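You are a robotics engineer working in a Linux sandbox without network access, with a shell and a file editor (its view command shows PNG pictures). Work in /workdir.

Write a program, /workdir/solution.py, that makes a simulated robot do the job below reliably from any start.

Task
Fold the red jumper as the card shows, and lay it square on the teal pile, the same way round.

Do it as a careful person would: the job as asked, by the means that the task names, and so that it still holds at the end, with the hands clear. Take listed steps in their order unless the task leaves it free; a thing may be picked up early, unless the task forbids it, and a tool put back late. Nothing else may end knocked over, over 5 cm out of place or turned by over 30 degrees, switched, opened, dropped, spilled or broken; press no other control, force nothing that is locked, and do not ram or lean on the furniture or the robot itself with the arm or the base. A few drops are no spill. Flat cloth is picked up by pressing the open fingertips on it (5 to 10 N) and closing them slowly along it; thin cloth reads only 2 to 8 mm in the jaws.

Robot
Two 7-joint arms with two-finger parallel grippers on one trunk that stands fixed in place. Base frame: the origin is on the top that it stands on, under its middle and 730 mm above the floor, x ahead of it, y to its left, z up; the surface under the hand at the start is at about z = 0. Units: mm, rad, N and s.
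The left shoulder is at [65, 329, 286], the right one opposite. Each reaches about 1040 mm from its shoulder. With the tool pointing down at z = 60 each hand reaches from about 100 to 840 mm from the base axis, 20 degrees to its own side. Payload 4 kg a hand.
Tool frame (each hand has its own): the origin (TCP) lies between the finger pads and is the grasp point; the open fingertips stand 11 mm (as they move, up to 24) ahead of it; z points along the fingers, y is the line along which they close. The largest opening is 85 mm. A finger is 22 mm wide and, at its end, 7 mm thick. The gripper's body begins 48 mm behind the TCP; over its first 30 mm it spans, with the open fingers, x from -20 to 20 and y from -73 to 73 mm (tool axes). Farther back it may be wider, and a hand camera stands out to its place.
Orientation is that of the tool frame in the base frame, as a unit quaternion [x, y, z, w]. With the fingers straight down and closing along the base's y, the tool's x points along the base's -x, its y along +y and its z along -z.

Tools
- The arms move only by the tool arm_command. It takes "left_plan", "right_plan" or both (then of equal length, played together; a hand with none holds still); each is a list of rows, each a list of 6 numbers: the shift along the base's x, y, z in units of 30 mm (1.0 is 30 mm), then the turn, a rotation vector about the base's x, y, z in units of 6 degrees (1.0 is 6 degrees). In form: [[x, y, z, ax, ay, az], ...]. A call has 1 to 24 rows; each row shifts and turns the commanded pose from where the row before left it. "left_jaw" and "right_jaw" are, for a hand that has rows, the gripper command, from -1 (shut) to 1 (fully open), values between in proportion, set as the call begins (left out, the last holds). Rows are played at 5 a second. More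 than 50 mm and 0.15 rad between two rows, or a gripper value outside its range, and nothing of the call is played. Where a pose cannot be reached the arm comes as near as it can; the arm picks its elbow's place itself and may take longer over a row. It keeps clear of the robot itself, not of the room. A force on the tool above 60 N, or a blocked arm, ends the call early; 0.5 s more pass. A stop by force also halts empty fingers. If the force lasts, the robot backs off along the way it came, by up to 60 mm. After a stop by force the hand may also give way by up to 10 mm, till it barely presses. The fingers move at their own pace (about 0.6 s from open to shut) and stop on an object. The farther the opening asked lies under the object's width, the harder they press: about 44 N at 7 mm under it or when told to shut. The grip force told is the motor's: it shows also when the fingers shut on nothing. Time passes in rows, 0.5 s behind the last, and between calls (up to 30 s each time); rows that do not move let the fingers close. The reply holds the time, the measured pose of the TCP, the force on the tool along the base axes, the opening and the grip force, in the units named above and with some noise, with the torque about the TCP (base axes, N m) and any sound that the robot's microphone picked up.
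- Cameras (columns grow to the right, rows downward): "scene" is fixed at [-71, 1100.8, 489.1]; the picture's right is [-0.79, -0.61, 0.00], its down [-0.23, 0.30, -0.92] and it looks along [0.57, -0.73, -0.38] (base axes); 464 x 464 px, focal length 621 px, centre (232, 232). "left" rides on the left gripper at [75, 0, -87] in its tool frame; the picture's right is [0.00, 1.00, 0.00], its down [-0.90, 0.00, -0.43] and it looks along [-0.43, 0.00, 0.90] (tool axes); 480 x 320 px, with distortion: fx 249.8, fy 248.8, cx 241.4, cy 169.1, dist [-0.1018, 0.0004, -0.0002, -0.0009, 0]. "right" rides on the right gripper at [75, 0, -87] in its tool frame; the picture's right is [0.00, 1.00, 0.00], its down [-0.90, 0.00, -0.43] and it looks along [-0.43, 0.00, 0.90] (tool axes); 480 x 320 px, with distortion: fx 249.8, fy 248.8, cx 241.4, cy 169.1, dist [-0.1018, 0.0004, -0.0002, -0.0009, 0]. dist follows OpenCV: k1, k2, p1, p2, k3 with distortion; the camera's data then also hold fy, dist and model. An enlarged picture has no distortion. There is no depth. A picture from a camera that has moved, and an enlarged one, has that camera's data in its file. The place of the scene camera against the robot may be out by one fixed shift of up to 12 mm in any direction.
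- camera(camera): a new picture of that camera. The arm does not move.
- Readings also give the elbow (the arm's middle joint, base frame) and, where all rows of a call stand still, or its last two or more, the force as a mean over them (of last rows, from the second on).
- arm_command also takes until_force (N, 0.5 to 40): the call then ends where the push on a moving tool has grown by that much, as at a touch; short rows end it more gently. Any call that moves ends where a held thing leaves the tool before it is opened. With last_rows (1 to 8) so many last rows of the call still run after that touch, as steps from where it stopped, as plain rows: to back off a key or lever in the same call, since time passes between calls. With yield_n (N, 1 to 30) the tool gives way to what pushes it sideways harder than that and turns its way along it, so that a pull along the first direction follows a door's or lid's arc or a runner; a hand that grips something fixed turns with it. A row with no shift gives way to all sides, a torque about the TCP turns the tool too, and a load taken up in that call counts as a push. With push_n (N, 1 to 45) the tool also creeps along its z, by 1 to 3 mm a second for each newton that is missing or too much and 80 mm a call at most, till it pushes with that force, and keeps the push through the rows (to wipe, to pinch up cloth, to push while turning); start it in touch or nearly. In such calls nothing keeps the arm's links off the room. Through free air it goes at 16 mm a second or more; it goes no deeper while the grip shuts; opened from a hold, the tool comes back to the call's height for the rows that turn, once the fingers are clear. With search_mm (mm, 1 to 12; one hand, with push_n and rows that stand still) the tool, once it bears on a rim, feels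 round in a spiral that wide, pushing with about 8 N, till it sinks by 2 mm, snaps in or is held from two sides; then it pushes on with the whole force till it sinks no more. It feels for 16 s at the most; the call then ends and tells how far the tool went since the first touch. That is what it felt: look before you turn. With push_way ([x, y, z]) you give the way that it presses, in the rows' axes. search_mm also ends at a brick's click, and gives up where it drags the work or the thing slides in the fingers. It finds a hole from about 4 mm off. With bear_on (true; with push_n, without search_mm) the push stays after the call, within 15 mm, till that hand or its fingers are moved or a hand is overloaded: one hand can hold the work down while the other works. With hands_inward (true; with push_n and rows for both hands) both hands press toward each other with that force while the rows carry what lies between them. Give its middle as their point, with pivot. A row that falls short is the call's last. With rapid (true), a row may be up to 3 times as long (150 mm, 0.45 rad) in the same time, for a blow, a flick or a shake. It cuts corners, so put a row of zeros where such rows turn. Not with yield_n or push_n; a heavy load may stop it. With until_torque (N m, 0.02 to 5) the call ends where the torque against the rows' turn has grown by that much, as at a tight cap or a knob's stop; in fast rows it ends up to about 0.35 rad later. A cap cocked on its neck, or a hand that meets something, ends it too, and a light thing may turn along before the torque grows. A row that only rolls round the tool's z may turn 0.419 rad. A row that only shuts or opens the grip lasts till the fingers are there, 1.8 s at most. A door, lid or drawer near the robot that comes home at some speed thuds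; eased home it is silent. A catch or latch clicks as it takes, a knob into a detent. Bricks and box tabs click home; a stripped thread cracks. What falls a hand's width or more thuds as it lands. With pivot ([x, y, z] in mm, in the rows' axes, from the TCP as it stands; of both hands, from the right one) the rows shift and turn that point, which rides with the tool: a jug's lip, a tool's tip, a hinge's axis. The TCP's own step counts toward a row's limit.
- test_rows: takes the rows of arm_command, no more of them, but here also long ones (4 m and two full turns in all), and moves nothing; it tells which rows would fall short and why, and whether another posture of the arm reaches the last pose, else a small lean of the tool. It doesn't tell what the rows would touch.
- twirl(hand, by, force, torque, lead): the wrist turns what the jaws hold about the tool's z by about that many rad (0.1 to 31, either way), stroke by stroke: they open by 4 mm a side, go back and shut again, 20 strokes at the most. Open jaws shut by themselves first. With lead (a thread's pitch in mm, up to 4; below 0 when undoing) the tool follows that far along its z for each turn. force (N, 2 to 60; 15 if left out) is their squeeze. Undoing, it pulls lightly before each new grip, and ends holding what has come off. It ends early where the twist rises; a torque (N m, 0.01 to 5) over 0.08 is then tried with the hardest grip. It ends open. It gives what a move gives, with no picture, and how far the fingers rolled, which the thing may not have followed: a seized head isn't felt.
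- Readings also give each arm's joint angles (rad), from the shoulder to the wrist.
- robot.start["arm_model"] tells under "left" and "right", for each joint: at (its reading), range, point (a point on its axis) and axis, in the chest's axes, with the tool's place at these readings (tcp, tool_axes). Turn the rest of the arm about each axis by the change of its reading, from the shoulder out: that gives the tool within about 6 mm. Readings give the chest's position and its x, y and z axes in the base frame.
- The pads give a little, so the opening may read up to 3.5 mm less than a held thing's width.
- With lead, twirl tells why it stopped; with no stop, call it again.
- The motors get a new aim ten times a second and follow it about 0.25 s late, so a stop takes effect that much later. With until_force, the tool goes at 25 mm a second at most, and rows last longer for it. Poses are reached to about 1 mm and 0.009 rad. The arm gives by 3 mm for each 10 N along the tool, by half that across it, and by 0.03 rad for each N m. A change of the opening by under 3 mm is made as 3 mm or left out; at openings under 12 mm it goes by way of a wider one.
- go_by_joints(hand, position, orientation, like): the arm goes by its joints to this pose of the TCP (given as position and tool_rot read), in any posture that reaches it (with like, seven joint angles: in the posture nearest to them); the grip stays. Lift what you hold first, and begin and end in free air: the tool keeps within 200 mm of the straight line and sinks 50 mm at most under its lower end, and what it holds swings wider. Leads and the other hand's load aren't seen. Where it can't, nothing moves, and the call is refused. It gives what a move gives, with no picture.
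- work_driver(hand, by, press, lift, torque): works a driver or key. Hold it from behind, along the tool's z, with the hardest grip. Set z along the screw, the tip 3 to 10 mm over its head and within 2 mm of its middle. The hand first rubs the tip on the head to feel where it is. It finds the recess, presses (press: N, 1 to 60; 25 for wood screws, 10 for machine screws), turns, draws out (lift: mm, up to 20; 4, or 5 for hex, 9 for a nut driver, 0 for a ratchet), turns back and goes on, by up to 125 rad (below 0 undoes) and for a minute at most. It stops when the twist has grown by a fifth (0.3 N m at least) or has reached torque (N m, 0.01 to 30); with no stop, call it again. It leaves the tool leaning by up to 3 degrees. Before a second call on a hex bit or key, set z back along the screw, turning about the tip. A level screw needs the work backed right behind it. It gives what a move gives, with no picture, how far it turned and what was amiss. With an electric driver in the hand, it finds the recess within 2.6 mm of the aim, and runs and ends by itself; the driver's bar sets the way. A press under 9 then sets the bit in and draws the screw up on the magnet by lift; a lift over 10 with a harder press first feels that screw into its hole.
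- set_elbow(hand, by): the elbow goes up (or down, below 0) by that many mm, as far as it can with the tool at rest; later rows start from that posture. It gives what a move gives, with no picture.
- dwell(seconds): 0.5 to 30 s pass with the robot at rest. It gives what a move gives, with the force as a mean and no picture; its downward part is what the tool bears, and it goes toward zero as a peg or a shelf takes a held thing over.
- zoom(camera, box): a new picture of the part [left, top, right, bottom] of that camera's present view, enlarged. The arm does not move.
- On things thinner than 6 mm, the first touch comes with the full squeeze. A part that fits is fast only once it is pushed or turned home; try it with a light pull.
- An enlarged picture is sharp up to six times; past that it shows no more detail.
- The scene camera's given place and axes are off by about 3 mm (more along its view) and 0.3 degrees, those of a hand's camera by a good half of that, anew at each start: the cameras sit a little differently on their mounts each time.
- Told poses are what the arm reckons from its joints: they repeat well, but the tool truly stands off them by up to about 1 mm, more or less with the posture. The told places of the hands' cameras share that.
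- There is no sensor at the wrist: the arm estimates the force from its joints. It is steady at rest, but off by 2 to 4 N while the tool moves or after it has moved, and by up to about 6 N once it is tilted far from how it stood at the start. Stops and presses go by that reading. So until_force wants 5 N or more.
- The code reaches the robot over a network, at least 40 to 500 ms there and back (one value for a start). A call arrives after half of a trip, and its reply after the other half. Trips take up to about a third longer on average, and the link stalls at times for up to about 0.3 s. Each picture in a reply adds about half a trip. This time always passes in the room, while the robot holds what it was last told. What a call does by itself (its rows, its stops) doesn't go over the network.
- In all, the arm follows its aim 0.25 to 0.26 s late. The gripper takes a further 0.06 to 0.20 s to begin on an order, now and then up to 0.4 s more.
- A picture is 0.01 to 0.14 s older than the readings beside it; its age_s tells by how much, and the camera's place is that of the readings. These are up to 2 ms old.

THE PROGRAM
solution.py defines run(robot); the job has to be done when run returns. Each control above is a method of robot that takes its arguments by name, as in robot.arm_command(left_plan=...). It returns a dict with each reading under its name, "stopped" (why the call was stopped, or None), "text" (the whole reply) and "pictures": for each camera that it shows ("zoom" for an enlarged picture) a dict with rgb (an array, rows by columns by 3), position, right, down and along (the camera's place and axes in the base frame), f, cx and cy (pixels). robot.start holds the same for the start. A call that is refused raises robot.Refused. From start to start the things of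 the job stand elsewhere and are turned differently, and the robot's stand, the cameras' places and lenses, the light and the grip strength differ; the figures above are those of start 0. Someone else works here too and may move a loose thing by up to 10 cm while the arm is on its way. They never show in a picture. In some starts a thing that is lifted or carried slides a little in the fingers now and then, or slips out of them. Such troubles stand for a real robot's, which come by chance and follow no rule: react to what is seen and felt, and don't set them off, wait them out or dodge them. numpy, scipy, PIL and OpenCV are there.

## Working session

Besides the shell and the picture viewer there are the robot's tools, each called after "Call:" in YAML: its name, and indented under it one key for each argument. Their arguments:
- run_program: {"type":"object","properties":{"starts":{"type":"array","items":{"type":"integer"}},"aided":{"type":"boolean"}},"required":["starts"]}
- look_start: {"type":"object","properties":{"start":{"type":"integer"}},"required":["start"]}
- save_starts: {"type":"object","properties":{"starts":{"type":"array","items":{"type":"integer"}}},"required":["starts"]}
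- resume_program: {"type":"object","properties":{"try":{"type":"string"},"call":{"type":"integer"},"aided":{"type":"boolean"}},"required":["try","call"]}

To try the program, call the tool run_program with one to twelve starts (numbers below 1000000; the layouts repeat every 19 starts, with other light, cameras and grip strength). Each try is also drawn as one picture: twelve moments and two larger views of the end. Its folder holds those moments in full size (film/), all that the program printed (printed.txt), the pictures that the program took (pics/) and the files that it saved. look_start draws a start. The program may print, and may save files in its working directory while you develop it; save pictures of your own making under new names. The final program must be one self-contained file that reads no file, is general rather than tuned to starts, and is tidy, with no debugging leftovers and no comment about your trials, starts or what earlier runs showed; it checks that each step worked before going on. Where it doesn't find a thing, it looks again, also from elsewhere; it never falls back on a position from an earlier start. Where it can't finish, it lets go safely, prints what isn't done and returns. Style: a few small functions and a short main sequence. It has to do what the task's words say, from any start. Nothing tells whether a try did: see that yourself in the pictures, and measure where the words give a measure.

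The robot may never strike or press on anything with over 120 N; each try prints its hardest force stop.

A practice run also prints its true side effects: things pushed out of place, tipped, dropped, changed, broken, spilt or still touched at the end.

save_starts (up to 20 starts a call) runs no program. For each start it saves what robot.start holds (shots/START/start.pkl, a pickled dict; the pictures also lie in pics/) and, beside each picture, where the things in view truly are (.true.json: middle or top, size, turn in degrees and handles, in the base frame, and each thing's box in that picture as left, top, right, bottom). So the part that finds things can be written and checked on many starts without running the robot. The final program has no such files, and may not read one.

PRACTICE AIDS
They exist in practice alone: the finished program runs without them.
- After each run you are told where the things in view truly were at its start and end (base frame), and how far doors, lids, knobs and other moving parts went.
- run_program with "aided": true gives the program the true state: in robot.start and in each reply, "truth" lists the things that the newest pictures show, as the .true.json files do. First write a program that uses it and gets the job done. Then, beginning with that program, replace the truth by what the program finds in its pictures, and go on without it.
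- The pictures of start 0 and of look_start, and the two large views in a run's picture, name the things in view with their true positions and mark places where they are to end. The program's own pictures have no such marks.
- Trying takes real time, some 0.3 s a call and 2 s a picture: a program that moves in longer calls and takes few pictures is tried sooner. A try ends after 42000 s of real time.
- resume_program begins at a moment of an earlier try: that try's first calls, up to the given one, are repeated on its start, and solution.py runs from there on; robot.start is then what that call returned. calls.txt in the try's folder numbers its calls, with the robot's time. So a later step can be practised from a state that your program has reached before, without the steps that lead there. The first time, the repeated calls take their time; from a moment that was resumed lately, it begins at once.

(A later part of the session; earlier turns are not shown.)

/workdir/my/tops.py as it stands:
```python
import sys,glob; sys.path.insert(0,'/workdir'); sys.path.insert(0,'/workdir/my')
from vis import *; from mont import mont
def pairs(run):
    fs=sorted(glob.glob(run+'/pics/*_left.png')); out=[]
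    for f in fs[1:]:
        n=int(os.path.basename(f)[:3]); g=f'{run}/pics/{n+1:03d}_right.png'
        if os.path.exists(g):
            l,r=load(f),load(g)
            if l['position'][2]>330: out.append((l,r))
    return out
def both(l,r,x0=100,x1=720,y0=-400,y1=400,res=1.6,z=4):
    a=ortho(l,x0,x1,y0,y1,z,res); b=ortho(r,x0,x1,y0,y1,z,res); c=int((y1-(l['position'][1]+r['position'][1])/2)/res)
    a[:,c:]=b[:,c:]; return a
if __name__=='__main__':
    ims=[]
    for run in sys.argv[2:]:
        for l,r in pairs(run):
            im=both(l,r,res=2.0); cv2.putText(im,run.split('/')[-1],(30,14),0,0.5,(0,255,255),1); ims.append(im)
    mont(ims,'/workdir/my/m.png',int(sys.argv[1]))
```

```bash
cd /workdir && cat src/c_hands.py
```

```text
# ---------------------------------------------------------------- handling and looking

def arc(start, end, rise, count=6):
    """Poses over an arch from one pose to another."""
    part = np.linspace(0, np.pi, count + 1)[1:, None]
    return start + (end - start) * (1 - np.cos(part)) / 2 + np.sin(part) * pose((0, 0), rise, 0)


def pinch(arms, grips, width, inward=(0, 0), press=0.5, least=1.2):
    """Presses the open fingertips on the cloth and shuts them, the outer one sliding inward to the grip."""
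    slide = np.array(inward) * width / 2
    if any(arms.overlap(g[:3], 40) for g in grips.values()):
        raise Trouble('the jumper lies too near to the wall or the card')
    for again in range(3):
        grips = {h: arms.leant(h, shifted(g, again * 3 * np.array(inward))) for h, g in grips.items()}
        down = arms.touching({h: shifted(g, -slide) for h, g in grips.items()}, width, press + again)
        arms.move({h: [shifted(g, z=np.clip(arms.pose(h)[2], 60, 150)), shifted(g, z=50)] for h, g in down.items()}, jaw=width)
        arms.move(down, step=25, pressing=True)
        log(arms, 'down')  # dev
        arms.move({h: [g, g] for h, g in arms.touching(grips, 0, press + again).items()}, jaw=0, step=20, pressing=True)
        log(arms, 'shut')  # dev
        grips = {h: g for h, g in grips.items() if arms.width(h) < least * (1 - again / 5)}
        if not grips:
            return
        arms.hold(grips, width)
        arms.move({h: shifted(arms.pose(h), z=60) for h in grips})
    raise Trouble('the fingers did not catch the cloth')


def check_held(arms, hands):
    if any(arms.width(h) < 0.7 for h in hands):
        raise Trouble('the jumper slipped out of the fingers')


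def let_go(arms, hands, way, width=26):
    """Opens the fingers, strokes the edge flat along that way and lifts them."""
    log(arms, 'laid')  # dev
    arms.hold(hands, width)
    arms.move({h: [shifted(arms.pose(h), way, 9), shifted(arms.pose(h), way, 75)] for h in hands})


def put_down(arms):
    """Lowers whatever the hands hold, opens them and lifts them clear."""
    holding = [h for h in HANDS if 0.7 < arms.width(h) < 20]
    for goal, hands, jaw in ((lambda p: shifted(p, z=min(100 - p[2], 0)), holding, None), (lambda p: p, HANDS, 40),
                             (lambda p: shifted(p, (-15, 0), max(170 - p[2], 0)), HANDS, 40)):
        try:
            if hands:
                arms.move({h: goal(arms.pose(h)) for h in hands}, jaw)
        except Trouble:
            continue


def aside(arms, hand, y):
    """A pose where the hand waits on its own side of the line y."""
    return pose((arms.wall - 360, y + 330 * SIDE[hand]), 220, 45 * SIDE[hand])


def outward(hand, xy):
    """The heading that puts the camera on the hand's own side, as far as its wrist turns."""
    k = SIDE[hand]
    return k * min(90, 138 + k * bearing(xy - shoulder(hand)[:2]))


def look(arms, y, level=8):
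    """The table points that the jumper covers, each half seen by the hand above it."""
    ways = {}
    for h, k in SIDE.items():
        p, xy = arms.pose(h), np.array([min(arms.wall - 360, 350), y + 130 * k])
        back = (np.clip(p[0], xy[0] - 60, xy[0] + 40), y + k * max(k * (p[1] - y), 130))
        ways[h] = [shifted(p, z=max(100 - p[2], 0)), pose(back, max(p[2], 170), outward(h, xy)),
                   pose(xy, 380, outward(h, xy), (0, 6 * k))]
    arms.move(ways, jaw=40)
    log(arms, 'look')  # dev
    for h in HANDS:
        arms.unwind(h)
    left, right = (sample(p, redness(p), GRID, level) for p in map(arms.picture, HANDS))
    show_truth(arms)  # dev
    return largest_patch(np.where(GRID[..., 1] > y, left, right) > RED)


def look_down(arms, xy):
    """A picture from straight above that place, taken with the left hand leant clear of the shelf."""
    arms.move({'left': pose(xy + [38, -50], 300, 90, (20, 12))})
    return arms.picture('left')
```

```bash
cd /workdir && cat src/d_steps.py
```

```text
# ---------------------------------------------------------------- finding the things

def locate_card(arms):
    """Finds the card, and with it the wall, and lowers the hands clear of the shelf."""
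    for camera in ('scene', 'left', 'right', 'scene'):
        card = find_card(arms.picture(camera))
        if card is not None:
            break
    else:
        raise Trouble('the card was not found')
    arms.card = card - [30, 0]
    arms.move({h: pose((min(p[0], arms.wall - 310), p[1]), 180, p[3]) for h, p in zip(HANDS, map(arms.pose, HANDS))}, jaw=40)
    for h, k in SIDE.items():
        arms.unwind(h, 60 * k)


def locate_pile(arms):
    """Looks for the pile from above, in front of the card, and measures the card from there too."""
    scene = arms.picture('scene')
    teal = largest_patch(sample(scene, redness(scene), GRID, 40) < TEAL, 9)
    before_card = arms.card - [170, 0]
    for xy in [teal.mean(0)] * (len(teal) > 100) + [before_card + [0, y] for y in (0, -130, 130)]:
        picture = look_down(arms, xy)
        card, pile = find_card(picture), find_pile(picture)
        arms.card = arms.card if card is None else card
        if pile is not None:
            return pile
    raise Trouble('the teal pile was not found')


def locate_cuffs(arms):
    """Looks at the heap from both sides and gives the grips on its two outermost tips."""
    scene = arms.picture('scene')
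    free = (GRID[..., 0] < arms.wall - 50) & (GRID[..., 1] < arms.card[1] - 200)
    heap = largest_patch((sample(scene, redness(scene), GRID, 45) > RED) & free)
    heap = heap if len(heap) > 300 else look(arms, 0)
    if len(heap) < 300:
        raise Trouble('the red jumper was not found')
    middle, half = heap.mean(0) + [30, 0], 110
    for _ in range(5):
        spots = {h: middle + [0, half * k] for h, k in SIDE.items()}
        arms.move({h: pose(xy, 180, outward(h, xy)) for h, xy in spots.items()})
        log(arms, 'heap')  # dev
        left, right = (find_tip(largest_patch(sample(p, redness(p), GRID, 8) > RED), way)
                       for p, way in zip(map(arms.picture, HANDS), (85, -62)))
        off, wider = (left + right) / 2 - middle, max((left - right)[1] / 2 + 25, 110) - half
        middle, half = middle + off, half + wider
        say('    tips', left, right, off)  # dev
        if abs(off[1]) < 30 and abs(off[0]) < 80 and wider < 30:
            ahead = bearing(left - right) - 90
            return {'left': pose(left + 10 * unit(ahead), 0, ahead - 120), 'right': pose(right + 10 * unit(ahead), 0, ahead - 67)}
    raise Trouble('the cuffs were not found')


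def clear_line(arms, pile):
    """A line along x with room for the spread sleeves on both sides."""
    corner = min(pile.at(u, v)[1] for u in (-92, 92) for v in (-92, 92))
    return Frame((0, min(max(-10, arms.card[1] - 645), arms.card[1] - 445, corner - 355)), 0)


# ---------------------------------------------------------------- the steps, each with its fault in mm

def lay_out(arms, line, points):
    """Hangs the jumper by its cuffs and draws it onto the table, the hem folded back toward the robot."""
    grips, y = locate_cuffs(arms), line.origin[1] + 35
    for h in HANDS:
        arms.unwind(h, grips[h][3])
    pinch(arms, grips, 30, press=-0.5)
    show_truth(arms)  # dev
    x = min(330, arms.wall - 380)
    arms.move({h: [shifted(g, (-25, 0), 100), pose((x + 60, (g[1] + y + 335 * k) / 2), 200, 20 - 20 * k),
                   pose((x, y + 335 * k), 330, 90)] for (h, g), k in zip(grips.items(), (1, -1))})
    log(arms, 'up')  # dev
    check_held(arms, HANDS)

    def draw(*way):
        arms.move({h: [pose((x, y + half * k), z, 90 - 20 * k, (lean, 0)) for x, half, z, lean in way] for h, k in SIDE.items()})
    end = min(430, arms.wall - 280)
    draw((125, V['half'], 315, -28))
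    arms.hold(HANDS, None)
    draw((130, V['half'], V['z1'], -27), (end - 17, V['half'] + 4, 35, 0), (end, V['half'] + 4, 12, 0))
    log(arms, 'drawn')  # dev
    arms.hold(HANDS, 50)


def lay_out_fault(points):
    depth = edge(points, 0, 1, -60, 60) - edge(points, 0, -1, -60, 60)
    return max(520 - np.ptp(points[:, 1]), abs(depth - 205) - 45)


def turn_hem_out(arms, line, points):
    """Takes the hem by its corners and lays it over, away from the robot."""
    if lay_out_fault(points) > 25:
        raise Trouble('the corners of the hem were not found')
    middle = np.median(points[:, 1])
    points = points[abs(points[:, 1] - middle) < 180]
    crease, grips = edge(points, 0, 1, middle - 90, middle + 90), {}
    for h, k in SIDE.items():
        v = points[np.argmax(points @ [-1, 0.8 * k]), 1] - 16 * k
        xy = line.at(edge(points, 0, -1, v - 10, v + 10) + V['hem_a'], v)
        grips[h] = pose(xy, 0, outward(h, xy), (4, 0))
    say('    hem', *[g[:2] for g in grips.values()], crease)  # dev
    pinch(arms, grips, 34, line.u)
    x, y = (grips['left'] + grips['right'])[:2] / 2
    half, radius = length((grips['left'] - grips['right'])[:2])[0] / 2 + V['spread'], np.clip(crease - x, 170, 190)
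    way = [(x + 0.3 * radius, 0.5 * radius, 0), (crease, 0.95 * radius, 0), (crease + 0.7 * radius, 0.65 * radius, 0),
           (min(crease + radius + V['pull'], arms.wall - 85), 8, -10)]
    arms.move({h: [pose((x, y + half * k), z, 90 * k, (lean, 0)) for x, z, lean in way] for h, k in SIDE.items()})
    log(arms, 'flipped')  # dev
    arms.hold(HANDS, 28)
    arms.move({h: shifted(arms.pose(h), (20, 0), 6) * [1, 1, 1, 1, 0, 0] for h in HANDS})


def spread_fault(points):
    middle = np.median(points[:, 1])
    hem = min(edge(points, 0, 1, middle + v - 10, middle + v + 10) for v in (-70, 70))
    return 310 - (hem - points[:, 0].min())


def side_excess(points, k):
    """How far that side stands out beyond its fold line, at the shoulder and at the hem."""
    return (max(k * sides(points, 48)) - FOLD_AT_SHOULDER - 12,
            max(k * sides(points, BODY_LENGTH - 17)) - FOLD_AT_HEM - 10)


def fold_side(arms, body, points, hand):
    """Folds that hand's side of the body in, by the shoulder and the corner of the hem."""
    k, y, other = SIDE[hand], body.origin[1], OTHER[hand]
    inward, folds = -k * body.v, []
    for excess, (u, out, line, z, lean) in zip(side_excess(points, k), (
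            (62, SHOULDER_OUT, FOLD_AT_SHOULDER, 16, 6),
            (BODY_LENGTH - 17, min(max(k * sides(points, BODY_LENGTH - 17)), 140), FOLD_AT_HEM, 11, 0))):
        flap = out - 26 - line
        grip = pose(body.at(u, k * (line + flap)), 0, body.angle, 6 * inward)
        if excess > 0 or side_excess(points, k)[1] > 15:
            folds.append((grip, pose(body.at(u, k * (line - max(flap, 12))), z, body.angle, -25 * inward + lean * body.u), max(flap, 8) + 10))
    jobs = dict(zip((hand, other), folds))
    if other in jobs:
        arms.move({hand: shifted(folds[0][0], (0, 30 * k), 130), other: pose((arms.wall - 210, y - 130 * k), 170, body.angle)})
        arms.move({other: shifted(folds[1][0], z=100)})
    else:
        arms.move({hand: shifted(folds[0][0], z=150), other: aside(arms, other, y)})
    pinch(arms, {h: job[0] for h, job in jobs.items()}, 36, inward)
    arms.move({h: arc(arms.pose(h), *job[1:]) for h, job in jobs.items()}, step=30)
    let_go(arms, jobs, 22 * inward)
    if other in jobs:
        arms.move({other: pose((arms.wall - 240, y - 160 * k), 170, 0), hand: pose((folds[0][0][0], y + 160 * k), 150, 0)})


def side_fault(points, hand):
    return max(side_excess(points, SIDE[hand]))


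def lay_sleeve(arms, body, points, hand):
    """Swings the sleeve over by its cuff and lays it down along the body."""
    k = SIDE[hand]
    cuff, direction = find_cuff(points, k)
    root, start = np.array([42, k * (2 * FOLD_AT_SHOULDER - SHOULDER_OUT)]), cuff - 24 * unit(direction)
    (du, dv), radius = start - root, length(start - root)[0]
    final = -k * np.degrees(np.arcsin(min((abs(root[1]) + V['cuff_v']) / radius, 0.5)))
    heading, turn, along = body.angle + direction - 90 * k, 180 * k - direction + final, unit(body.angle + final)
    if V['untwist'] and k > 0:
        heading, turn = max(heading - 180, bearing(body.at(*start) - shoulder(hand)[:2]) - 160), turn + 180
    inward = -unit(body.angle + direction)
    grip = pose(body.at(*start), 0, heading, 6 * inward)
    arms.move({hand: shifted(grip, z=130), OTHER[hand]: aside(arms, OTHER[hand], body.origin[1])})
    pinch(arms, {hand: grip}, 36, inward)
    way = [pose(body.at(*(root + [du - 4, out * dv])), up * abs(dv), heading + part * turn)
           for out, up, part in ((0.88, 0.3, 0.05), (0.58, 0.7, 0.25), (0, 0.9, 0.5))]
    for part in (0.35, 0.7):
        ray = (1 - part) * np.array([du, 0, abs(dv)]) + part * radius * np.array([*unit(final), 0])
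        ray *= 0.93 * radius / length(ray)
        way.append(pose(body.at(*(root + ray[:2])), ray[2] + 8, heading + turn * (1 + part) / 2, -15 * part * along))
    way.append(pose(body.at(*(root + (radius - 3) * unit(final))), 15, heading + turn, -20 * along))
    arms.move({hand: way}, step=35)
    let_go(arms, [hand], 25 * along)


def sleeve_fault(points, hand):
    return np.sort(SIDE[hand] * points[:, 1])[-40] - 125


def fold_hem(arms, body, points):
    """Folds the hem up to the shoulders."""
    upper, lower = sides(points, 55).mean(), sides(points, BODY_LENGTH - 14).mean()
    u = points[abs(points[:, 1] - upper) < 60, 0].min() + V['land'] + 26
    hem = {h: edge(points, 0, 1, lower + 62 * k - 10, lower + 62 * k + 10) - 26 for h, k in SIDE.items()}
    arms.move({h: pose((arms.wall - 320, body.origin[1] + 130 * k), 160, 90 * k) for h, k in SIDE.items()})
    pinch(arms, {h: pose(body.at(hem[h], lower + 62 * k), 0, body.angle + 90 * k, -6 * body.u - 10 * k * body.v)
                 for h, k in SIDE.items()}, 36, -body.u)
    arms.move({h: arc(arms.pose(h), pose(body.at(u, upper + 62 * k), 23, body.angle + 90 * k, 22 * body.u - 10 * k * body.v),
                      0.43 * (hem[h] - u), 8) for h, k in SIDE.items()}, step=35)
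    let_go(arms, HANDS, -25 * body.u, 28)


def hem_fault(points):
    return np.ptp(points[:, 0]) - 225


def repeat(arms, frame, points, step, fault, *hand):
    """Does a step until a new look shows that it worked, and gives the jumper's points in the frame."""
    for _ in range(3):
        try:
            step(arms, frame, points, *hand)
        except Trouble:
            say(traceback.format_exc())  # dev
            put_down(arms)
        points = frame.local(look(arms, frame.origin[1]))
        say('   ', step.__name__, *hand, 'fault', round(fault(points, *hand)), widths(points))  # dev
        if fault(points, *hand) <= 0:
            return points
    if fault(points, *hand) > 25:
        raise Trouble(f"the step '{step.__name__.replace('_', ' ')}' did not work")
    return points


def carry(arms, way, half=65):
    """Takes the two hands side by side through (place, height, direction, lean along it)."""
    arms.move({h: [pose(Frame(xy, angle).at(0, half * k), z, angle + 90, lean * unit(angle) - (1 + 11 * k) * unit(angle + 90))
                   for xy, z, angle, lean in way] for h, k in SIDE.items()}, step=35, turn=6)


def turn_onto_pile(arms, body, points, pile):
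    """Lifts the folded jumper by its collar end and lays it over onto the pile, face up."""
    top, end, y = points[:, 0].min(), edge(points, 0, 1, -40, 40), body.origin[1]
    middle, bite = sides(points, top + 57).mean(), V['bite']
    held = {h: edge(points, 0, -1, middle + 64 * k - 10, middle + 64 * k + 10) + bite for h, k in SIDE.items()}
    arms.move({h: pose((arms.wall - 380, y + 150 * k), 170, 90 if k > 0 else 0) for h, k in SIDE.items()})
    arms.unwind('right', 90)
    arms.unwind('left')
    pinch(arms, {h: pose(body.at(held[h], middle + 64 * k), 0, body.angle + 90, V['tilt'] * body.u - (1 + 11 * k) * body.v)
                 for h, k in SIDE.items()}, bite + 10, body.u, press=1, least=5.5)
    u = np.mean(list(held.values()))
    hang = end - u + 5
    carry(arms, [(body.at(u + du, middle), z, body.angle, 0) for du, z in ((15, 60), (55, 125), (80, 175), (80, 235))])
    log(arms, 'lifted'); snap(arms, 'left'); show_truth(arms)  # dev
    check_held(arms, HANDS)
    carry(arms, [((max(arms.wall - 400, 250), (y + pile.origin[1]) / 2), 250, pile.angle / 2, 0),
                 (pile.at(-20, 0), 255, pile.angle, 0), (pile.at(-95, 0), hang + 85, pile.angle, 0)])
    log(arms, 'over')  # dev
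    last = hang - (end - top) / 2 - 6
    carry(arms, [(pile.at(-95 + on * (last + 95), 0), 70 + up * (hang - 13), pile.angle, V['roll'] * min(1.3 * on, 1))
                 for on, up in ((0.03, 1), (0.3, 0.83), (0.62, 0.55), (0.88, 0.24), (1, 0))])
    log(arms, 'placed'); snap(arms, 'scene'); show_truth(arms)  # dev
    arms.hold(HANDS, 30)
    carry(arms, [(pile.at(last + bite, 0), z, pile.angle, lean) for z, lean in ((V['out_z'], V['roll']), (160, -10))])
    arms.move({'right': aside(arms, 'right', pile.origin[1] - 100) + pose((0, 0), 0, 90), 'left': pose(pile.at(0, 40), 240, 90)})


def smooth(arms, pile):
    """Strokes the collar out flat."""
    way = [pose(pile.at(u, 0), z + V['stroke_z'], pile.angle, -15 * pile.u) for u, z in ((0, 130), (5, 76), (55, 62), (110, 55), (110, 130))]
    arms.move({'left': shifted(way[0], z=30)}, jaw=70)
    arms.move({'left': way}, step=22)
    log(arms, 'stroked')  # dev


def pat(arms, pile):
    """Presses the fold flat."""
    for v in (48, -48):
        spot = pose(pile.at(V['pat_u'], v), V['pat_z'], pile.angle, -10 * pile.u)
        arms.move({'left': shifted(spot, z=70)}, jaw=48)
        arms.move({'left': [spot, spot]}, step=25)
        log(arms, 'pat')  # dev
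        arms.move({'left': shifted(spot, z=70)})


def fold_jumper(arms):
    locate_card(arms)
    pile = locate_pile(arms)
    line = clear_line(arms, pile)
    say('variant', V, 'card', arms.card, 'pile', pile.origin, pile.angle, 'y', line.origin[1])  # dev
    points = repeat(arms, line, None, lay_out, lay_out_fault)
    points = repeat(arms, line, points, turn_hem_out, spread_fault) + line.origin
    body = find_body(points)
    points = body.local(points)
    say('    frame', body.origin, body.angle, widths(points))  # dev
    for hand in HANDS:
        points = repeat(arms, body, points, fold_side, side_fault, hand)
        points = repeat(arms, body, points, lay_sleeve, sleeve_fault, hand)
    points = repeat(arms, body, points, fold_hem, hem_fault)
    pile = locate_pile(arms)
    turn_onto_pile(arms, body, points, pile)
    report(arms, pile)  # dev
    smooth(arms, pile)
    report(arms, pile)  # dev
    pat(arms, pile)
    report(arms, pile, True)  # dev


def run(robot):
    arms = Arms(robot)
    arms = Arms(Spy(robot))  # dev
    try:
        fold_jumper(arms)
    except (Trouble, robot.Refused) as trouble:
        say(traceback.format_exc())  # dev
        if arms.card is not None:
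            put_down(arms)
        print(f'The jumper is not folded onto the pile: {trouble}')
```

```bash
cd /workdir; cat src/x_air.py; cat my/dry.py; cat build.sh; ls my old runs | head -150
```

```text
def _shape(polys,o):
    m=np.zeros(GRID.shape[:2],np.uint8)
    for p in polys: cv2.fillPoly(m,[((np.array(p)+o-GRID[0,0])/2)[:,::-1].round().astype(np.int32)],1)
    return GRID[m>0]
def _half(k,st):
    b={0:[(0,0),(0,40),(42,148),(150,148),(355,129),(355,0)],1:[(0,0),(0,40),(20,87),(355,87),(355,0)]}[min(st,1)]
    s={0:[[(42,148),(150,148),(180,330),(140,340)]],1:[[(60,80),(170,80),(150,280),(110,280)]],2:[]}[st]
    return [[(u,k*v) for u,v in p] for p in [b]+s]
_seq=[[[(-55,129),(-55,-129),(150,-148),(150,148)],[(100,-330),(140,-330),(140,330),(100,330)]]]+[_half(1,a)+_half(-1,b) for a,b in ((0,0),(1,0),(2,0),(2,1),(2,2))]+[[[(0,40),(10,88),(185,88),(185,-88),(10,-88),(0,-40)]]]
_look=look
def look(arms,y,level=8):
    arms.picture=lambda c:arms.robot.start['pictures'][c]
    _look(arms,y,level); del arms.picture
    return _shape(_seq.pop(0) if len(_seq)>1 else _seq[0],[min(400,arms.wall-280)-(200 if START<38 else 130),y])
_pinch=pinch
def pinch(arms,grips,width,inward=(0,0),press=0.5,least=0): _pinch(arms,grips,width,inward,press,-9); log(arms,'pinched',True)
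def check_held(*a): pass
_let_go=let_go
def let_go(arms,*a): log(arms,'laid',True); _let_go(arms,*a); log(arms,'gone',True)
_cuffs=locate_cuffs
def locate_cuffs(arms):
    g=_cuffs(arms); c=(g['left']+g['right'])[:2]/2-[40,0]; y=clear_line(arms,arms.pile).origin[1]
    arms.move({'left':pose((arms.wall-360,c[1]+250),200,45),'right':pose(c,150,0)},jaw=85)
    arms.move({'right':pose(c,8,0)}); arms.hold(['right'],0); log(arms,'heap held')
    x=min(c[0],arms.wall-260)
    arms.move({'right':[pose((x,c[1]-100),130,0),pose((x,y-520),130,0)]}); arms.hold(['right'],85)
    arms.move({'right':pose((arms.wall-350,y-450),260,0)}); arms.robot.dwell(seconds=2); arms.picture('scene')
    arms.move({h:pose(g[h][:2],180,outward(h,g[h][:2])) for h in HANDS})
    return g
_pile=locate_pile
def locate_pile(arms): arms.pile=_pile(arms); return arms.pile
def snap(*a): pass
def report(arms,*a): log(arms,'end')
def show_truth(a): pass
"""dry run of solution.py against a fake robot with made-up silhouettes: dry.py layout..."""
import sys,os,json,glob; sys.path.insert(0,'/workdir'); sys.path.insert(0,'/workdir/my')
import numpy as np, pickle, cv2
from scipy.spatial.transform import Rotation as Rot
import solution as S
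from heaps import truth
LAY={0:(558,605,288,612,-74),1:(610,670,336,649,-54),2:(554,309,273,418,-115),3:(605,410,326,434,-102),4:(411,722,122,725,-71),5:(557,318,288,343,-71),6:(614,325,331,268,-66),7:(459,474,186,491,-83),8:(613,417,334,461,-109),9:(610,702,330,678,-81),10:(508,684,228,646,-123),11:(607,362,336,388,-93),12:(555,346,272,388,-111),13:(606,684,328,644,-90),14:(561,670,278,641,-123),15:(606,446,320,398,-109),16:(604,428,323,444,-90),17:(610,620,329,684,-115),18:(563,459,285,397,-97)}
class Fake:
    class Refused(Exception): pass
    def __init__(s,k):
        s.start=pickle.load(open(f'/workdir/shots/{k}/start.pkl','rb')); s.st=dict(s.start); s.n=0; s.sw={h:8 for h in S.HANDS}; s.said=-9; s.L=LAY[k]
    def out(s): s.st['stopped']=None; return dict(s.st)
    def fix(s,h):
        p=np.array(s.st[h+'_position']); R=Rot.from_quat(s.st[h+'_tool_rot']); w=p-R.apply([0,0,310]); a=S.Arms(s); a.state=s.st
        j=S.joint_angles(h,a.pose(h),s.sw[h]); s.st[h+'_joint angles']=j.round(2).tolist(); s.st[h+'_elbow']=S.elbow_at(h,w,s.sw[h]).round().tolist(); d=np.linalg.norm(w-S.shoulder(h))
        o=S.OTHER[h]; ow=np.array(s.st[o+'_position'])-Rot.from_quat(s.st[o+'_tool_rot']).apply([0,0,310])
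        def line(h,w): e=np.array(s.st[h+'_elbow']); return np.vstack([np.linspace(e,w,8),np.linspace(w,np.array(s.st[h+'_position'])*0.7+0.3*w,6)])
        gap=S.length(line(h,w)[:,None]-line(o,ow)[None]).min()
        cam=p+R.apply([75,0,-87]); cx,cy=s.L[:2]; near=[q.round() for q in (cam,*np.linspace(p,w,6)[1:]) if (q[2]<300 and abs(q[1]-cy)<255 and q[0]>cx-76+0.5*q[2]-50) or q[0]>cx+135-(30 if q is cam else 55)]
        if (d>733 or d<250 or abs(j[6])>2.85 or j[5]>2 or j[5]<0.1 or abs(j[4])>2.7 or gap<135 or near) and s.n>s.said+5: s.said=s.n; print('   KIN',h,p.round(),w.round(),round(d),np.array2string(j,precision=2),'gap',round(gap),near)
    def go_by_joints(s,hand,position,orientation,like): s.st[hand+'_position']=position; s.st[hand+'_tool_rot']=orientation; s.fix(hand); return s.out()
    def set_elbow(s,hand,by): return s.out()
    def arm_command(s,**a):
        n=len(a.get('left_plan',a.get('right_plan'))); assert 1<=n<=24
        for h in S.HANDS:
            if h+'_jaw' in a: s.st[h+'_width']=max((a[h+'_jaw']+1)*42.5,7)
        for i in range(n):
            s.n+=1
            for h in S.HANDS:
                if h+'_plan' in a:
                    r=np.array(a[h+'_plan'][i]); assert np.linalg.norm(r[:3])*30<=50 and np.radians(np.linalg.norm(r[3:])*6)<=0.15,r
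                    s.st[h+'_position']=(s.st[h+'_position']+r[:3]*30).tolist(); s.st[h+'_tool_rot']=(Rot.from_rotvec(r[3:]*6,degrees=True)*Rot.from_quat(s.st[h+'_tool_rot'])).as_quat().tolist(); s.fix(h)
        return s.out()
    def camera(s,camera): return s.start
def shape(polys,o):
    m=np.zeros(S.GRID.shape[:2],np.uint8)
    for p in polys: cv2.fillPoly(m,[((np.array(p)+o-S.GRID[0,0])/2)[:,::-1].round().astype(np.int32)],1)
    return S.GRID[m>0]
def patch(k):
    L=LAY[k]; t=truth(k); c=np.array(t['centre'][:2]); oc=np.array(t['own_corners'])[:,:2]; H=S.Frame(c,S.bearing(oc[0]-oc[1])-90)
    S.find_card=lambda p:np.array([L[0]-88.,L[1]]); S.find_pile=lambda p:S.Frame(L[2:4],L[4]+90)
    S.find_tip=lambda pts,way:H.at(34,71) if way>0 else H.at(32,-100)
    def half(k,st):
        b={0:[(0,0),(0,40),(42,148),(150,148),(355,129),(355,0)],1:[(0,0),(0,40),(20,87),(355,87),(355,0)]}[min(st,1)]
        s={0:[[(42,148),(150,148),(180,330),(140,340)]],1:[[(60,80),(170,80),(150,280),(110,280)]],2:[]}[st]
        return [[(u,k*v) for u,v in p] for p in [b]+s]
    seq=[[[(-55,129),(-55,-129),(150,-148),(150,148)],[(100,-330),(140,-330),(140,330),(100,330)]]]+[half(1,a)+half(-1,b) for a,b in ((0,0),(1,0),(2,0),(2,1),(2,2))]+[[[(0,40),(10,88),(185,88),(185,-88),(10,-88),(0,-40)]]]
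    def look(arms,y,level=8):
        real_look(arms,y,level); return shape(seq.pop(0),[min(arms.wall-450,230)+int(os.environ.get('DX',0)),y])
    S.look=look; S.report=lambda *a:None
    lp=S.largest_patch
real_look=S.look; lp=S.largest_patch
if __name__=='__main__':
    if os.environ.get('Q'): S.log=lambda *a:None
    for k in map(int,sys.argv[1:]):
        print('=====',k); patch(k); f=Fake(k); S.run(f); print('rows',f.n)
#!/bin/sh
cd /workdir; cat src/a_motion.py src/b_vision.py > core.py; cat src/a_motion.py src/b_vision.py src/c_hands.py src/d_steps.py src/z_dev.py src/v.py > solution.py
my:
dry.py
ends.py
final.py
heaps.py
last.py
looks.py
m.png
m1.png
m2.png
mont.py
scenes0.png
scenes1.png
sleeves.py
stage.py
t_perc.py
tops.py

old:
exp10.py
exp11.py
exp12.py
exp13.py
exp14.py
exp15.py
exp9.py
src020
src022

runs:
002_start1
003_start0
004_start0
005_start0
006_start0
006_start11
006_start16
006_start5
007_start111
007_start16
007_start35
007_start54
007_start73
007_start92
008_start112
008_start131
008_start150
008_start17
008_start36
008_start55
008_start74
008_start93
009_start112
009_start131
009_start150
009_start169
009_start17
009_start188
009_start207
009_start226
009_start36
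009_start55
009_start74
009_start93
010_start226
011_start74
012_start112
012_start131
012_start150
012_start169
012_start17
012_start188
012_start207
012_start226
012_start36
012_start55
012_start74
012_start93
013_start112
013_start131
013_start150
013_start169
013_start17
013_start188
013_start207
013_start226
013_start36
013_start55
013_start74
013_start93
014_start112
014_start131
014_start150
014_start169
014_start17
014_start188
014_start207
014_start226
014_start36
014_start55
014_start74
014_start93
015_start112
015_start131
015_start150
015_start169
015_start17
015_start188
015_start207
015_start226
015_start36
015_start55
015_start74
015_start93
016_start112
016_start131
016_start150
016_start169
016_start17
016_start188
016_start207
016_start226
016_start36
016_start55
016_start74
016_start93
017_start112
017_start131
017_start150
017_start169
017_start17
017_start188
017_start207
017_start226
017_start36
017_start55
017_start74
017_start93
018_start0
018_start1
018_start10
018_start11
018_start13
018_start17
018_start2
018_start4
018_start5
018_start6
018_start7
018_start8
```

```bash
cd /workdir && cat runs/022_start411/log.txt | cut -c1-230; cat my/final.py; cat my/ends.py; cat my/looks.py
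```

```text
variant {'half': 305, 'z1': 170, 'hem_a': 24, 'spread': 3, 'pull': 20, 'cuff_v': 35, 'untwist': 0, 'land': 18, 'bite': 38, 'tilt': 12, 'roll': -45, 'out_z': 76, 'stroke_z': -5, 'pat_u': -55, 'pat_z': 62} card [468. 340.] pile [271
[heap] t=31.7 real=23 l:[429, 38, 180, 90, 0, 0] F[2, -1, -1] w40.3 sw2 r:[429, -182, 180, -90, 0, 0] F[1, -1, 0] w40.3 sw0
    tips [399.4 -10.8] [ 459.7 -170.8] [  0.4 -19.2]
[down] t=48.7 real=65 l:[409, -7, 4, -99, 0, 0] F[0, 0, 7] w30.7 sw2 r:[470, -168, 3, -46, 0, 0] F[0, -1, 8] w30.7 sw2
[shut] t=49.8 real=104 l:[409, -8, 5, -99, 0, 0] F[-1, -1, 7] w3.1 sw2 r:[470, -167, 3, -46, 0, 0] F[0, -1, 7] w5.9 sw2
    truth centre=[395, -89, 23] own_corners=[[414, 10, 6], [481, -176, 7], [418, -132, 9], [339, -95, 3]] neck=[460, -66, 2] top_z=87 0.19
[up] t=56.8 real=402 l:[312, 265, 331, 90, 0, 0] F[1, -3, 0] w2.8 sw10 r:[311, -404, 329, 90, 0, 0] F[1, 1, -1] w4.3 sw0
[drawn] t=62.3 real=555 l:[412, 239, 12, 70, 0, 0] F[1, 0, 1] w2.8 sw-14 r:[411, -379, 12, 110, 0, 0] F[0, 0, 1] w4.0 sw4
[look] t=71.9 real=615 l:[331, 25, 380, 90, 1, 6] F[1, 0, 1] w40.0 sw-16 r:[331, -235, 380, -90, 0, -6] F[1, -2, 0] w40.3 sw2
    truth centre=[311, -76, 5] own_corners=[[387, 228, 23], [424, -379, 8], [257, -236, 1], [260, 83, 1]] neck=[211, -77, 2] top_z=27 0.65
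    lay_out fault -41 160:156/-78 220:165/-108 280:225/-178 340:296/-269 ends 156 434
    hem [185.3  34. ] [ 179.3 -162. ] 356.7
[down] t=78.8 real=626 l:[169, 33, 3, 71, 3, -9] F[-1, -1, 4] w34.1 sw0 r:[162, -162, 2, -84, 4, -12] F[3, 0, 8] w34.4 sw-4
[shut] t=79.9 real=646 l:[186, 32, 3, 71, 4, -8] F[-2, -1, 4] w3.7 sw2 r:[179, -161, 4, -84, 4, -11] F[-2, -1, 8] w2.8 sw-6
[flipped] t=84.0 real=738 l:[552, 37, 8, 90, 37, 0] F[0, -2, 1] w3.7 sw-28 r:[551, -164, 8, -90, -10, 0] F[1, 0, 2] w2.5 sw-4
   TROUBLE arm_command stopped in row 7 (left hand): the force on the tool passed its limit at 68 N (the readings are from after the stop); the commanded pose is now the measured one [] [([541.8, 35.5, 42.6], [1.557, 1.354, 0.737,
[look] t=93.5 real=838 l:[334, 24, 381, 90, 2, 5] F[0, 0, 0] w40.3 sw-30 r:[331, -235, 380, -90, 0, -6] F[2, -2, -1] w40.3 sw2
    truth centre=[399, -70, 4] own_corners=[[392, 229, 23], [427, -378, 8], [271, -219, 1], [289, 86, 3]] neck=[232, -60, 2] top_z=27 0.91
    turn_hem_out fault -47 220:6/-6 280:164/-134 340:280/-252 ends 226 592
    frame [231.6 -59.6] -2.8172505075089287 30:101/-117 55:162/-174 100:244/-257 160:295/-343 220:146/-331 280:136/-139 340:124/-123 ends -4 356
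[down] t=105.9 real=856 l:[301, 81, 3, -3, 0, -6] F[0, 1, 7] w36.9 sw6 r:[575, 39, 2, -3, 0, -6] F[1, -2, 0] w36.3 sw0
[shut] t=108.0 real=895 l:[300, 63, 3, -3, 0, -7] F[0, 1, 7] w3.7 sw6 r:[574, 22, 2, -3, 0, -6] F[2, 0, 2] w3.1 sw0
[laid] t=110.2 real=935 l:[298, 5, 17, -3, 7, 25] F[0, 1, 0] w3.7 sw-6 r:[573, -1, 11, -3, 1, 25] F[0, 0, 3] w3.1 sw18
[look] t=119.1 real=969 l:[331, 70, 380, 90, 0, 6] F[1, 0, -1] w40.3 sw-4 r:[331, -190, 380, -90, 0, -6] F[2, 0, -1] w40.0 sw2
    truth centre=[395, -86, 6] own_corners=[[368, 170, 23], [428, -378, 8], [272, -219, 1], [287, -2, 28]] neck=[232, -59, 2] top_z=33 0.81
    fold_side left fault -14 30:94/-116 55:95/-172 100:279/-255 160:107/-328 220:105/-327 280:96/-137 340:83/-122 ends -3 361
[down] t=124.9 real=980 l:[367, 205, 2, -9, -1, -6] F[0, -1, 5] w36.9 sw2 r:[332, -389, 219, -45, 0, 0] F[1, 0, 0] w40.0 sw0
[shut] t=125.9 real=1001 l:[365, 188, 4, -9, -1, -6] F[-1, -2, 10] w4.0 sw2 r:[332, -389, 219, -45, 0, 0] F[1, 0, 0] w40.0 sw0
[laid] t=130.3 real=1085 l:[482, -107, 16, 67, -19, 8] F[2, -1, 1] w3.1 sw-20 r:[332, -389, 219, -45, 0, 0] F[1, 0, 0] w40.0 sw0
[look] t=136.5 real=1116 l:[331, 70, 381, 90, 0, 6] F[1, 1, -1] w40.3 sw-12 r:[331, -190, 380, -90, 0, -6] F[1, 0, 0] w40.0 sw2
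    truth centre=[409, -124, 7] own_corners=[[504, -102, 5], [428, -378, 8], [272, -219, 1], [290, -10, 20]] neck=[233, -59, 2] top_z=33 0.7
    lay_sleeve left fault -26 30:89/-116 55:90/-172 100:93/-255 160:97/-330 220:99/-327 280:96/-137 340:82/-122 ends -3 361
[down] t=147.2 real=1129 l:[564, -191, 2, -3, 6, 4] F[0, 0, 2] w36.3 sw12 r:[286, -207, 3, -3, -1, 6] F[0, -2, 11] w36.9 sw6
[shut] t=148.3 real=1150 l:[565, -174, 3, -3, 4, 6] F[0, 0, 1] w2.8 sw10 r:[287, -189, 3, -3, 0, 6] F[1, -2, 6] w2.8 sw4
[laid] t=150.5 real=1194 l:[565, -152, 10, -3, -1, -25] F[0, -1, 1] w2.8 sw24 r:[290, -130, 16, -3, 5, -25] F[2, 0, -2] w2.8 sw-20
[look] t=159.5 real=1232 l:[331, 70, 380, 90, 0, 6] F[2, 0, -1] w39.7 sw2 r:[331, -190, 380, -90, 0, -6] F[0, -2, -1] w40.9 sw0
    truth centre=[406, -106, 8] own_corners=[[505, -102, 5], [403, -325, 8], [276, -131, 21], [290, -10, 20]] neck=[233, -59, 2] top_z=33 0.59
    fold_side right fault -14 30:89/-91 55:90/-96 100:93/-235 160:96/-289 220:99/-100 280:96/-95 340:84/-81 ends -3 361
[down] t=167.9 real=1246 l:[331, 271, 220, 45, 0, 0] F[1, 1, 2] w39.7 sw0 r:[383, -348, 1, 13, -1, 6] F[0, 0, 5] w35.6 sw-2
[shut] t=169.0 real=1263 l:[331, 271, 220, 45, 0, 0] F[0, 1, 2] w39.7 sw0 r:[379, -332, 3, 13, -1, 6] F[1, 0, 9] w4.0 sw-2
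[laid] t=173.6 real=1347 l:[331, 271, 220, 45, 0, 0] F[0, 1, 2] w39.7 sw0 r:[512, -39, 15, -75, -19, -5] F[2, -2, 0] w3.7 sw-26
[look] t=179.8 real=1381 l:[330, 70, 380, 90, 0, 6] F[1, 0, 1] w39.7 sw4 r:[332, -189, 381, -90, 0, -6] F[0, -1, 0] w40.3 sw0
    truth centre=[423, -68, 10] own_corners=[[505, -102, 5], [515, -69, 16], [294, -127, 35], [290, -10, 20]] neck=[233, -59, 2] top_z=41 0.47
    lay_sleeve right fault -28 30:89/-91 55:90/-95 100:93/-78 160:96/-99 220:99/-96 280:96/-95 340:84/-81 ends -3 361
[down] t=189.0 real=1397 l:[585, -14, 3, 87, -6, -10] F[1, 1, 4] w36.0 sw8 r:[579, -137, 3, -93, -5, 10] F[0, -1, 5] w36.3 sw-14
[shut] t=190.5 real=1432 l:[566, -13, 5, 87, -6, -10] F[0, -1, 6] w3.7 sw8 r:[561, -136, 5, -93, -6, 10] F[1, -1, 6] w3.1 sw-14
[laid] t=194.5 real=1522 l:[275, -2, 22, 88, 21, -11] F[0, -1, 2] w3.7 sw-14 r:[268, -125, 23, -94, 16, -3] F[1, -2, 0] w2.8 sw-14
[look] t=200.0 real=1563 l:[331, 70, 381, 90, 0, 6] F[1, 0, 0] w39.7 sw-14 r:[330, -191, 381, -90, 0, -6] F[1, 0, -2] w39.7 sw2
    truth centre=[353, -66, 17] own_corners=[[366, -109, 17], [371, -69, 10], [293, -135, 19], [287, -7, 13]] neck=[232, -60, 2] top_z=50 0.25
    fold_hem fault -33 30:92/-91 55:91/-94 100:102/-92 160:99/-97 ends -5 187
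[down] t=221.9 real=1590 l:[262, 2, 6, 87, 12, -13] F[-1, 0, 6] w48.0 sw-4 r:[251, -127, 3, 87, 11, -3] F[0, -2, 7] w48.0 sw-6
[shut] t=223.9 real=1644 l:[289, 0, 7, 87, 12, -12] F[0, 0, 11] w6.8 sw-2 r:[278, -127, 5, 87, 13, 0] F[0, -2, 12] w7.8 sw-12
[lifted] t=227.9 real=1741 l:[364, -2, 234, 87, -1, -12] F[0, -1, 1] w4.7 sw10 r:[358, -132, 235, 87, 0, 10] F[1, 0, 1] w5.9 sw20
    truth centre=[375, -65, 151] own_corners=[[373, -107, 137], [369, -67, 132], [361, -138, 201], [373, -15, 214]] neck=[349, -67, 237] top_z=257 0.09
[over] t=232.8 real=1858 l:[208, 488, 224, 68, -5, -11] F[1, -1, 0] w4.7 sw0 r:[160, 367, 225, 70, -17, 9] F[1, 1, 1] w5.3 sw46
[placed] t=236.1 real=1934 l:[332, 440, 71, 68, -37, 6] F[1, -4, 3] w4.7 sw-4 r:[284, 319, 70, 68, -39, 26] F[1, -1, 4] w4.7 sw60
    truth centre=[245, 409, 68] own_corners=[[211, 378, 79], [227, 413, 78], [247, 328, 66], [308, 436, 56]] neck=[300, 382, 80] top_z=95 0.21
[end] t=243.1 real=1995 l:[310, 344, 300, 90, 20, 12] F[1, 0, -2] w29.4 sw-20 r:[331, -36, 219, 45, 0, 0] F[0, 0, 0] w30.1 sw20
RESULT u -88 65 v -86 97 box [-90.5 -89.6] [ 70.4 103.8] neck [67.8  0.8] z63.0 top 97.0 cz 68.0 pile 272.0 393.0 -22
[stroked] t=250.4 real=2026 l:[374, 353, 125, -22, -14, 5] F[1, -2, -1] w69.8 sw2 r:[331, -36, 219, 45, 0, 0] F[0, 0, 0] w30.1 sw20
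[end] t=254.0 real=2029 l:[309, 343, 300, 90, 20, 12] F[1, 0, 0] w69.8 sw-8 r:[331, -36, 219, 45, 0, 0] F[0, 0, 0] w30.1 sw20
RESULT u -89 66 v -86 97 box [-91.3 -89.2] [ 71.  103.8] neck [68.3  2.1] z57.0 top 96.0 cz 68.0 pile 272.0 393.0 -22
[pat] t=259.4 real=2050 l:[238, 458, 63, -22, -9, 4] F[1, -2, 7] w48.4 sw-12 r:[331, -37, 219, 45, 0, 0] F[0, 0, 0] w30.1 sw20
[pat] t=263.1 real=2098 l:[204, 370, 63, -21, -16, 3] F[1, 1, 10] w49.3 sw-10 r:[331, -37, 219, 45, 0, 0] F[0, 0, 0] w30.1 sw20
   TROUBLE arm_command stopped in row 2 (left hand): the held thing left the tool; the commanded pose is now the measured one [] [([206.6, 365.9, 153.5], [0.45, -0.007, 0.571, 2.485, 0.098, 0.817, 0.428], [62.8, 336.0, 707.1]), ([
[end] t=267.9 real=2129 l:[310, 344, 300, 90, 20, 12] F[0, 0, -1] w47.7 sw-10 r:[331, -37, 219, 45, 0, 0] F[0, -1, 0] w30.1 sw20
RESULT u -91 66 v -86 99 box [-91.6 -88.6] [ 71.5 105. ] neck [68.3  2.1] z56.0 top 93.0 cz 66.0 pile 272.0 393.0 -22
    corners [[-89.0, -93.0], [58.0, -80.0], [77.0, 73.0], [-88.0, 106.0]]
"""final.py cols prefix "starts" : end views in the pile's frame (top view + oblique)"""
import sys,glob,re; sys.path.insert(0,'/workdir'); sys.path.insert(0,'/workdir/my')
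from tops import *
from stage import runs
def rect(p,o,a,half=135,res=0.8,z=76):
    u=np.array([np.cos(np.radians(a)),np.sin(np.radians(a))]); v=np.array([-u[1],u[0]])
    s=np.arange(half,-half,-res); xy=np.array(o)+s[:,None,None]*u+s[None,:,None]*v
    uv=project(p,np.dstack([xy,np.full(xy.shape[:2],float(z))])).astype(np.float32)
    im=cv2.remap(p['rgb'],uv[...,0],uv[...,1],cv2.INTER_CUBIC)[...,::-1].copy()
    im=(255*(im/255.)**0.65).astype(np.uint8)
    c=half/res; r=92/res; cv2.rectangle(im,(int(c-r),int(c-r)),(int(c+r),int(c+r)),(0,255,255),1); return im
if __name__=='__main__':
    ims=[]; only=sys.argv[3].split()
    for run in runs(sys.argv[2]):
        s=run.split('start')[-1]
        if only and s not in only: continue
        m=re.findall(r'RESULT.* pile (\S+) (\S+) (\S+)',open(run+'/log.txt').read())
        if not m: continue
        x,y,a=map(float,m[-1]); fs=sorted(glob.glob(run+'/pics/*_left.png'))
        im=rect(load(fs[-2]),(x,y),a); cv2.putText(im,s,(4,14),0,0.5,(255,0,0),1); H=im.shape[0]
        ob=cv2.imread(fs[-1])[:300,70:410]; ob=(255*(ob/255.)**0.65).astype(np.uint8); ob=cv2.resize(ob,(H,H))
        ims.append(np.hstack([im,ob]))
    mont(ims,'/workdir/my/m.png',int(sys.argv[1]))
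"""ends.py cols prefix "starts" idx... : left pictures (by index from the end) in the pile's frame"""
import sys,glob,re; sys.path.insert(0,'/workdir'); sys.path.insert(0,'/workdir/my')
from tops import *
from stage import runs
from final import rect
ims=[]; only=sys.argv[3].split()
for i in sys.argv[4:]:
    for run in runs(sys.argv[2]):
        s=run.split('start')[-1]
        if only and s not in only: continue
        m=re.findall(r'RESULT.* pile (\S+) (\S+) (\S+)',open(run+'/log.txt').read())
        if not m: continue
        x,y,a=map(float,m[-1]); fs=sorted(glob.glob(run+'/pics/*_left.png'))
        im=rect(load(fs[int(i)]),(x,y),a,z=70,half=125,res=float(os.environ.get('RES',0.8))); cv2.putText(im,s+' '+i,(4,14),0,0.5,(255,0,0),1); ims.append(im)
mont(ims,'/workdir/my/m.png',int(sys.argv[1]))
"""looks.py cols prefix "starts" idx... : top views of look pairs, centred on the look line. env BOX=(x0,x1,dy0,dy1) RES"""
import sys,glob,re; sys.path.insert(0,'/workdir'); sys.path.insert(0,'/workdir/my')
from tops import *
from stage import runs,pairs
if __name__=='__main__':
    ims=[]; box=eval(os.environ.get('BOX','(150,720,-400,400)')); res=float(os.environ.get('RES',1.7)); only=sys.argv[3].split()
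    for run in runs(sys.argv[2]):
        s=run.split('start')[-1]
        if only and s not in only: continue
        ps=pairs(run)
        for i in sys.argv[4:]:
            i=int(i)
            if i>=len(ps) or -i>len(ps): continue
            l,r=ps[i]; y=(l['position'][1]+r['position'][1])/2
            im=both(l,r,box[0],box[1],round(y)+box[2],round(y)+box[3],res=res,z=float(os.environ.get('Z',6))); im=(255*(im/255.)**0.7).astype(np.uint8)
            cv2.putText(im,f'{s} #{i}',(30,14),0,0.5,(255,0,0),1); ims.append(im)
    mont(ims,'/workdir/my/m.png',int(sys.argv[1]))
```

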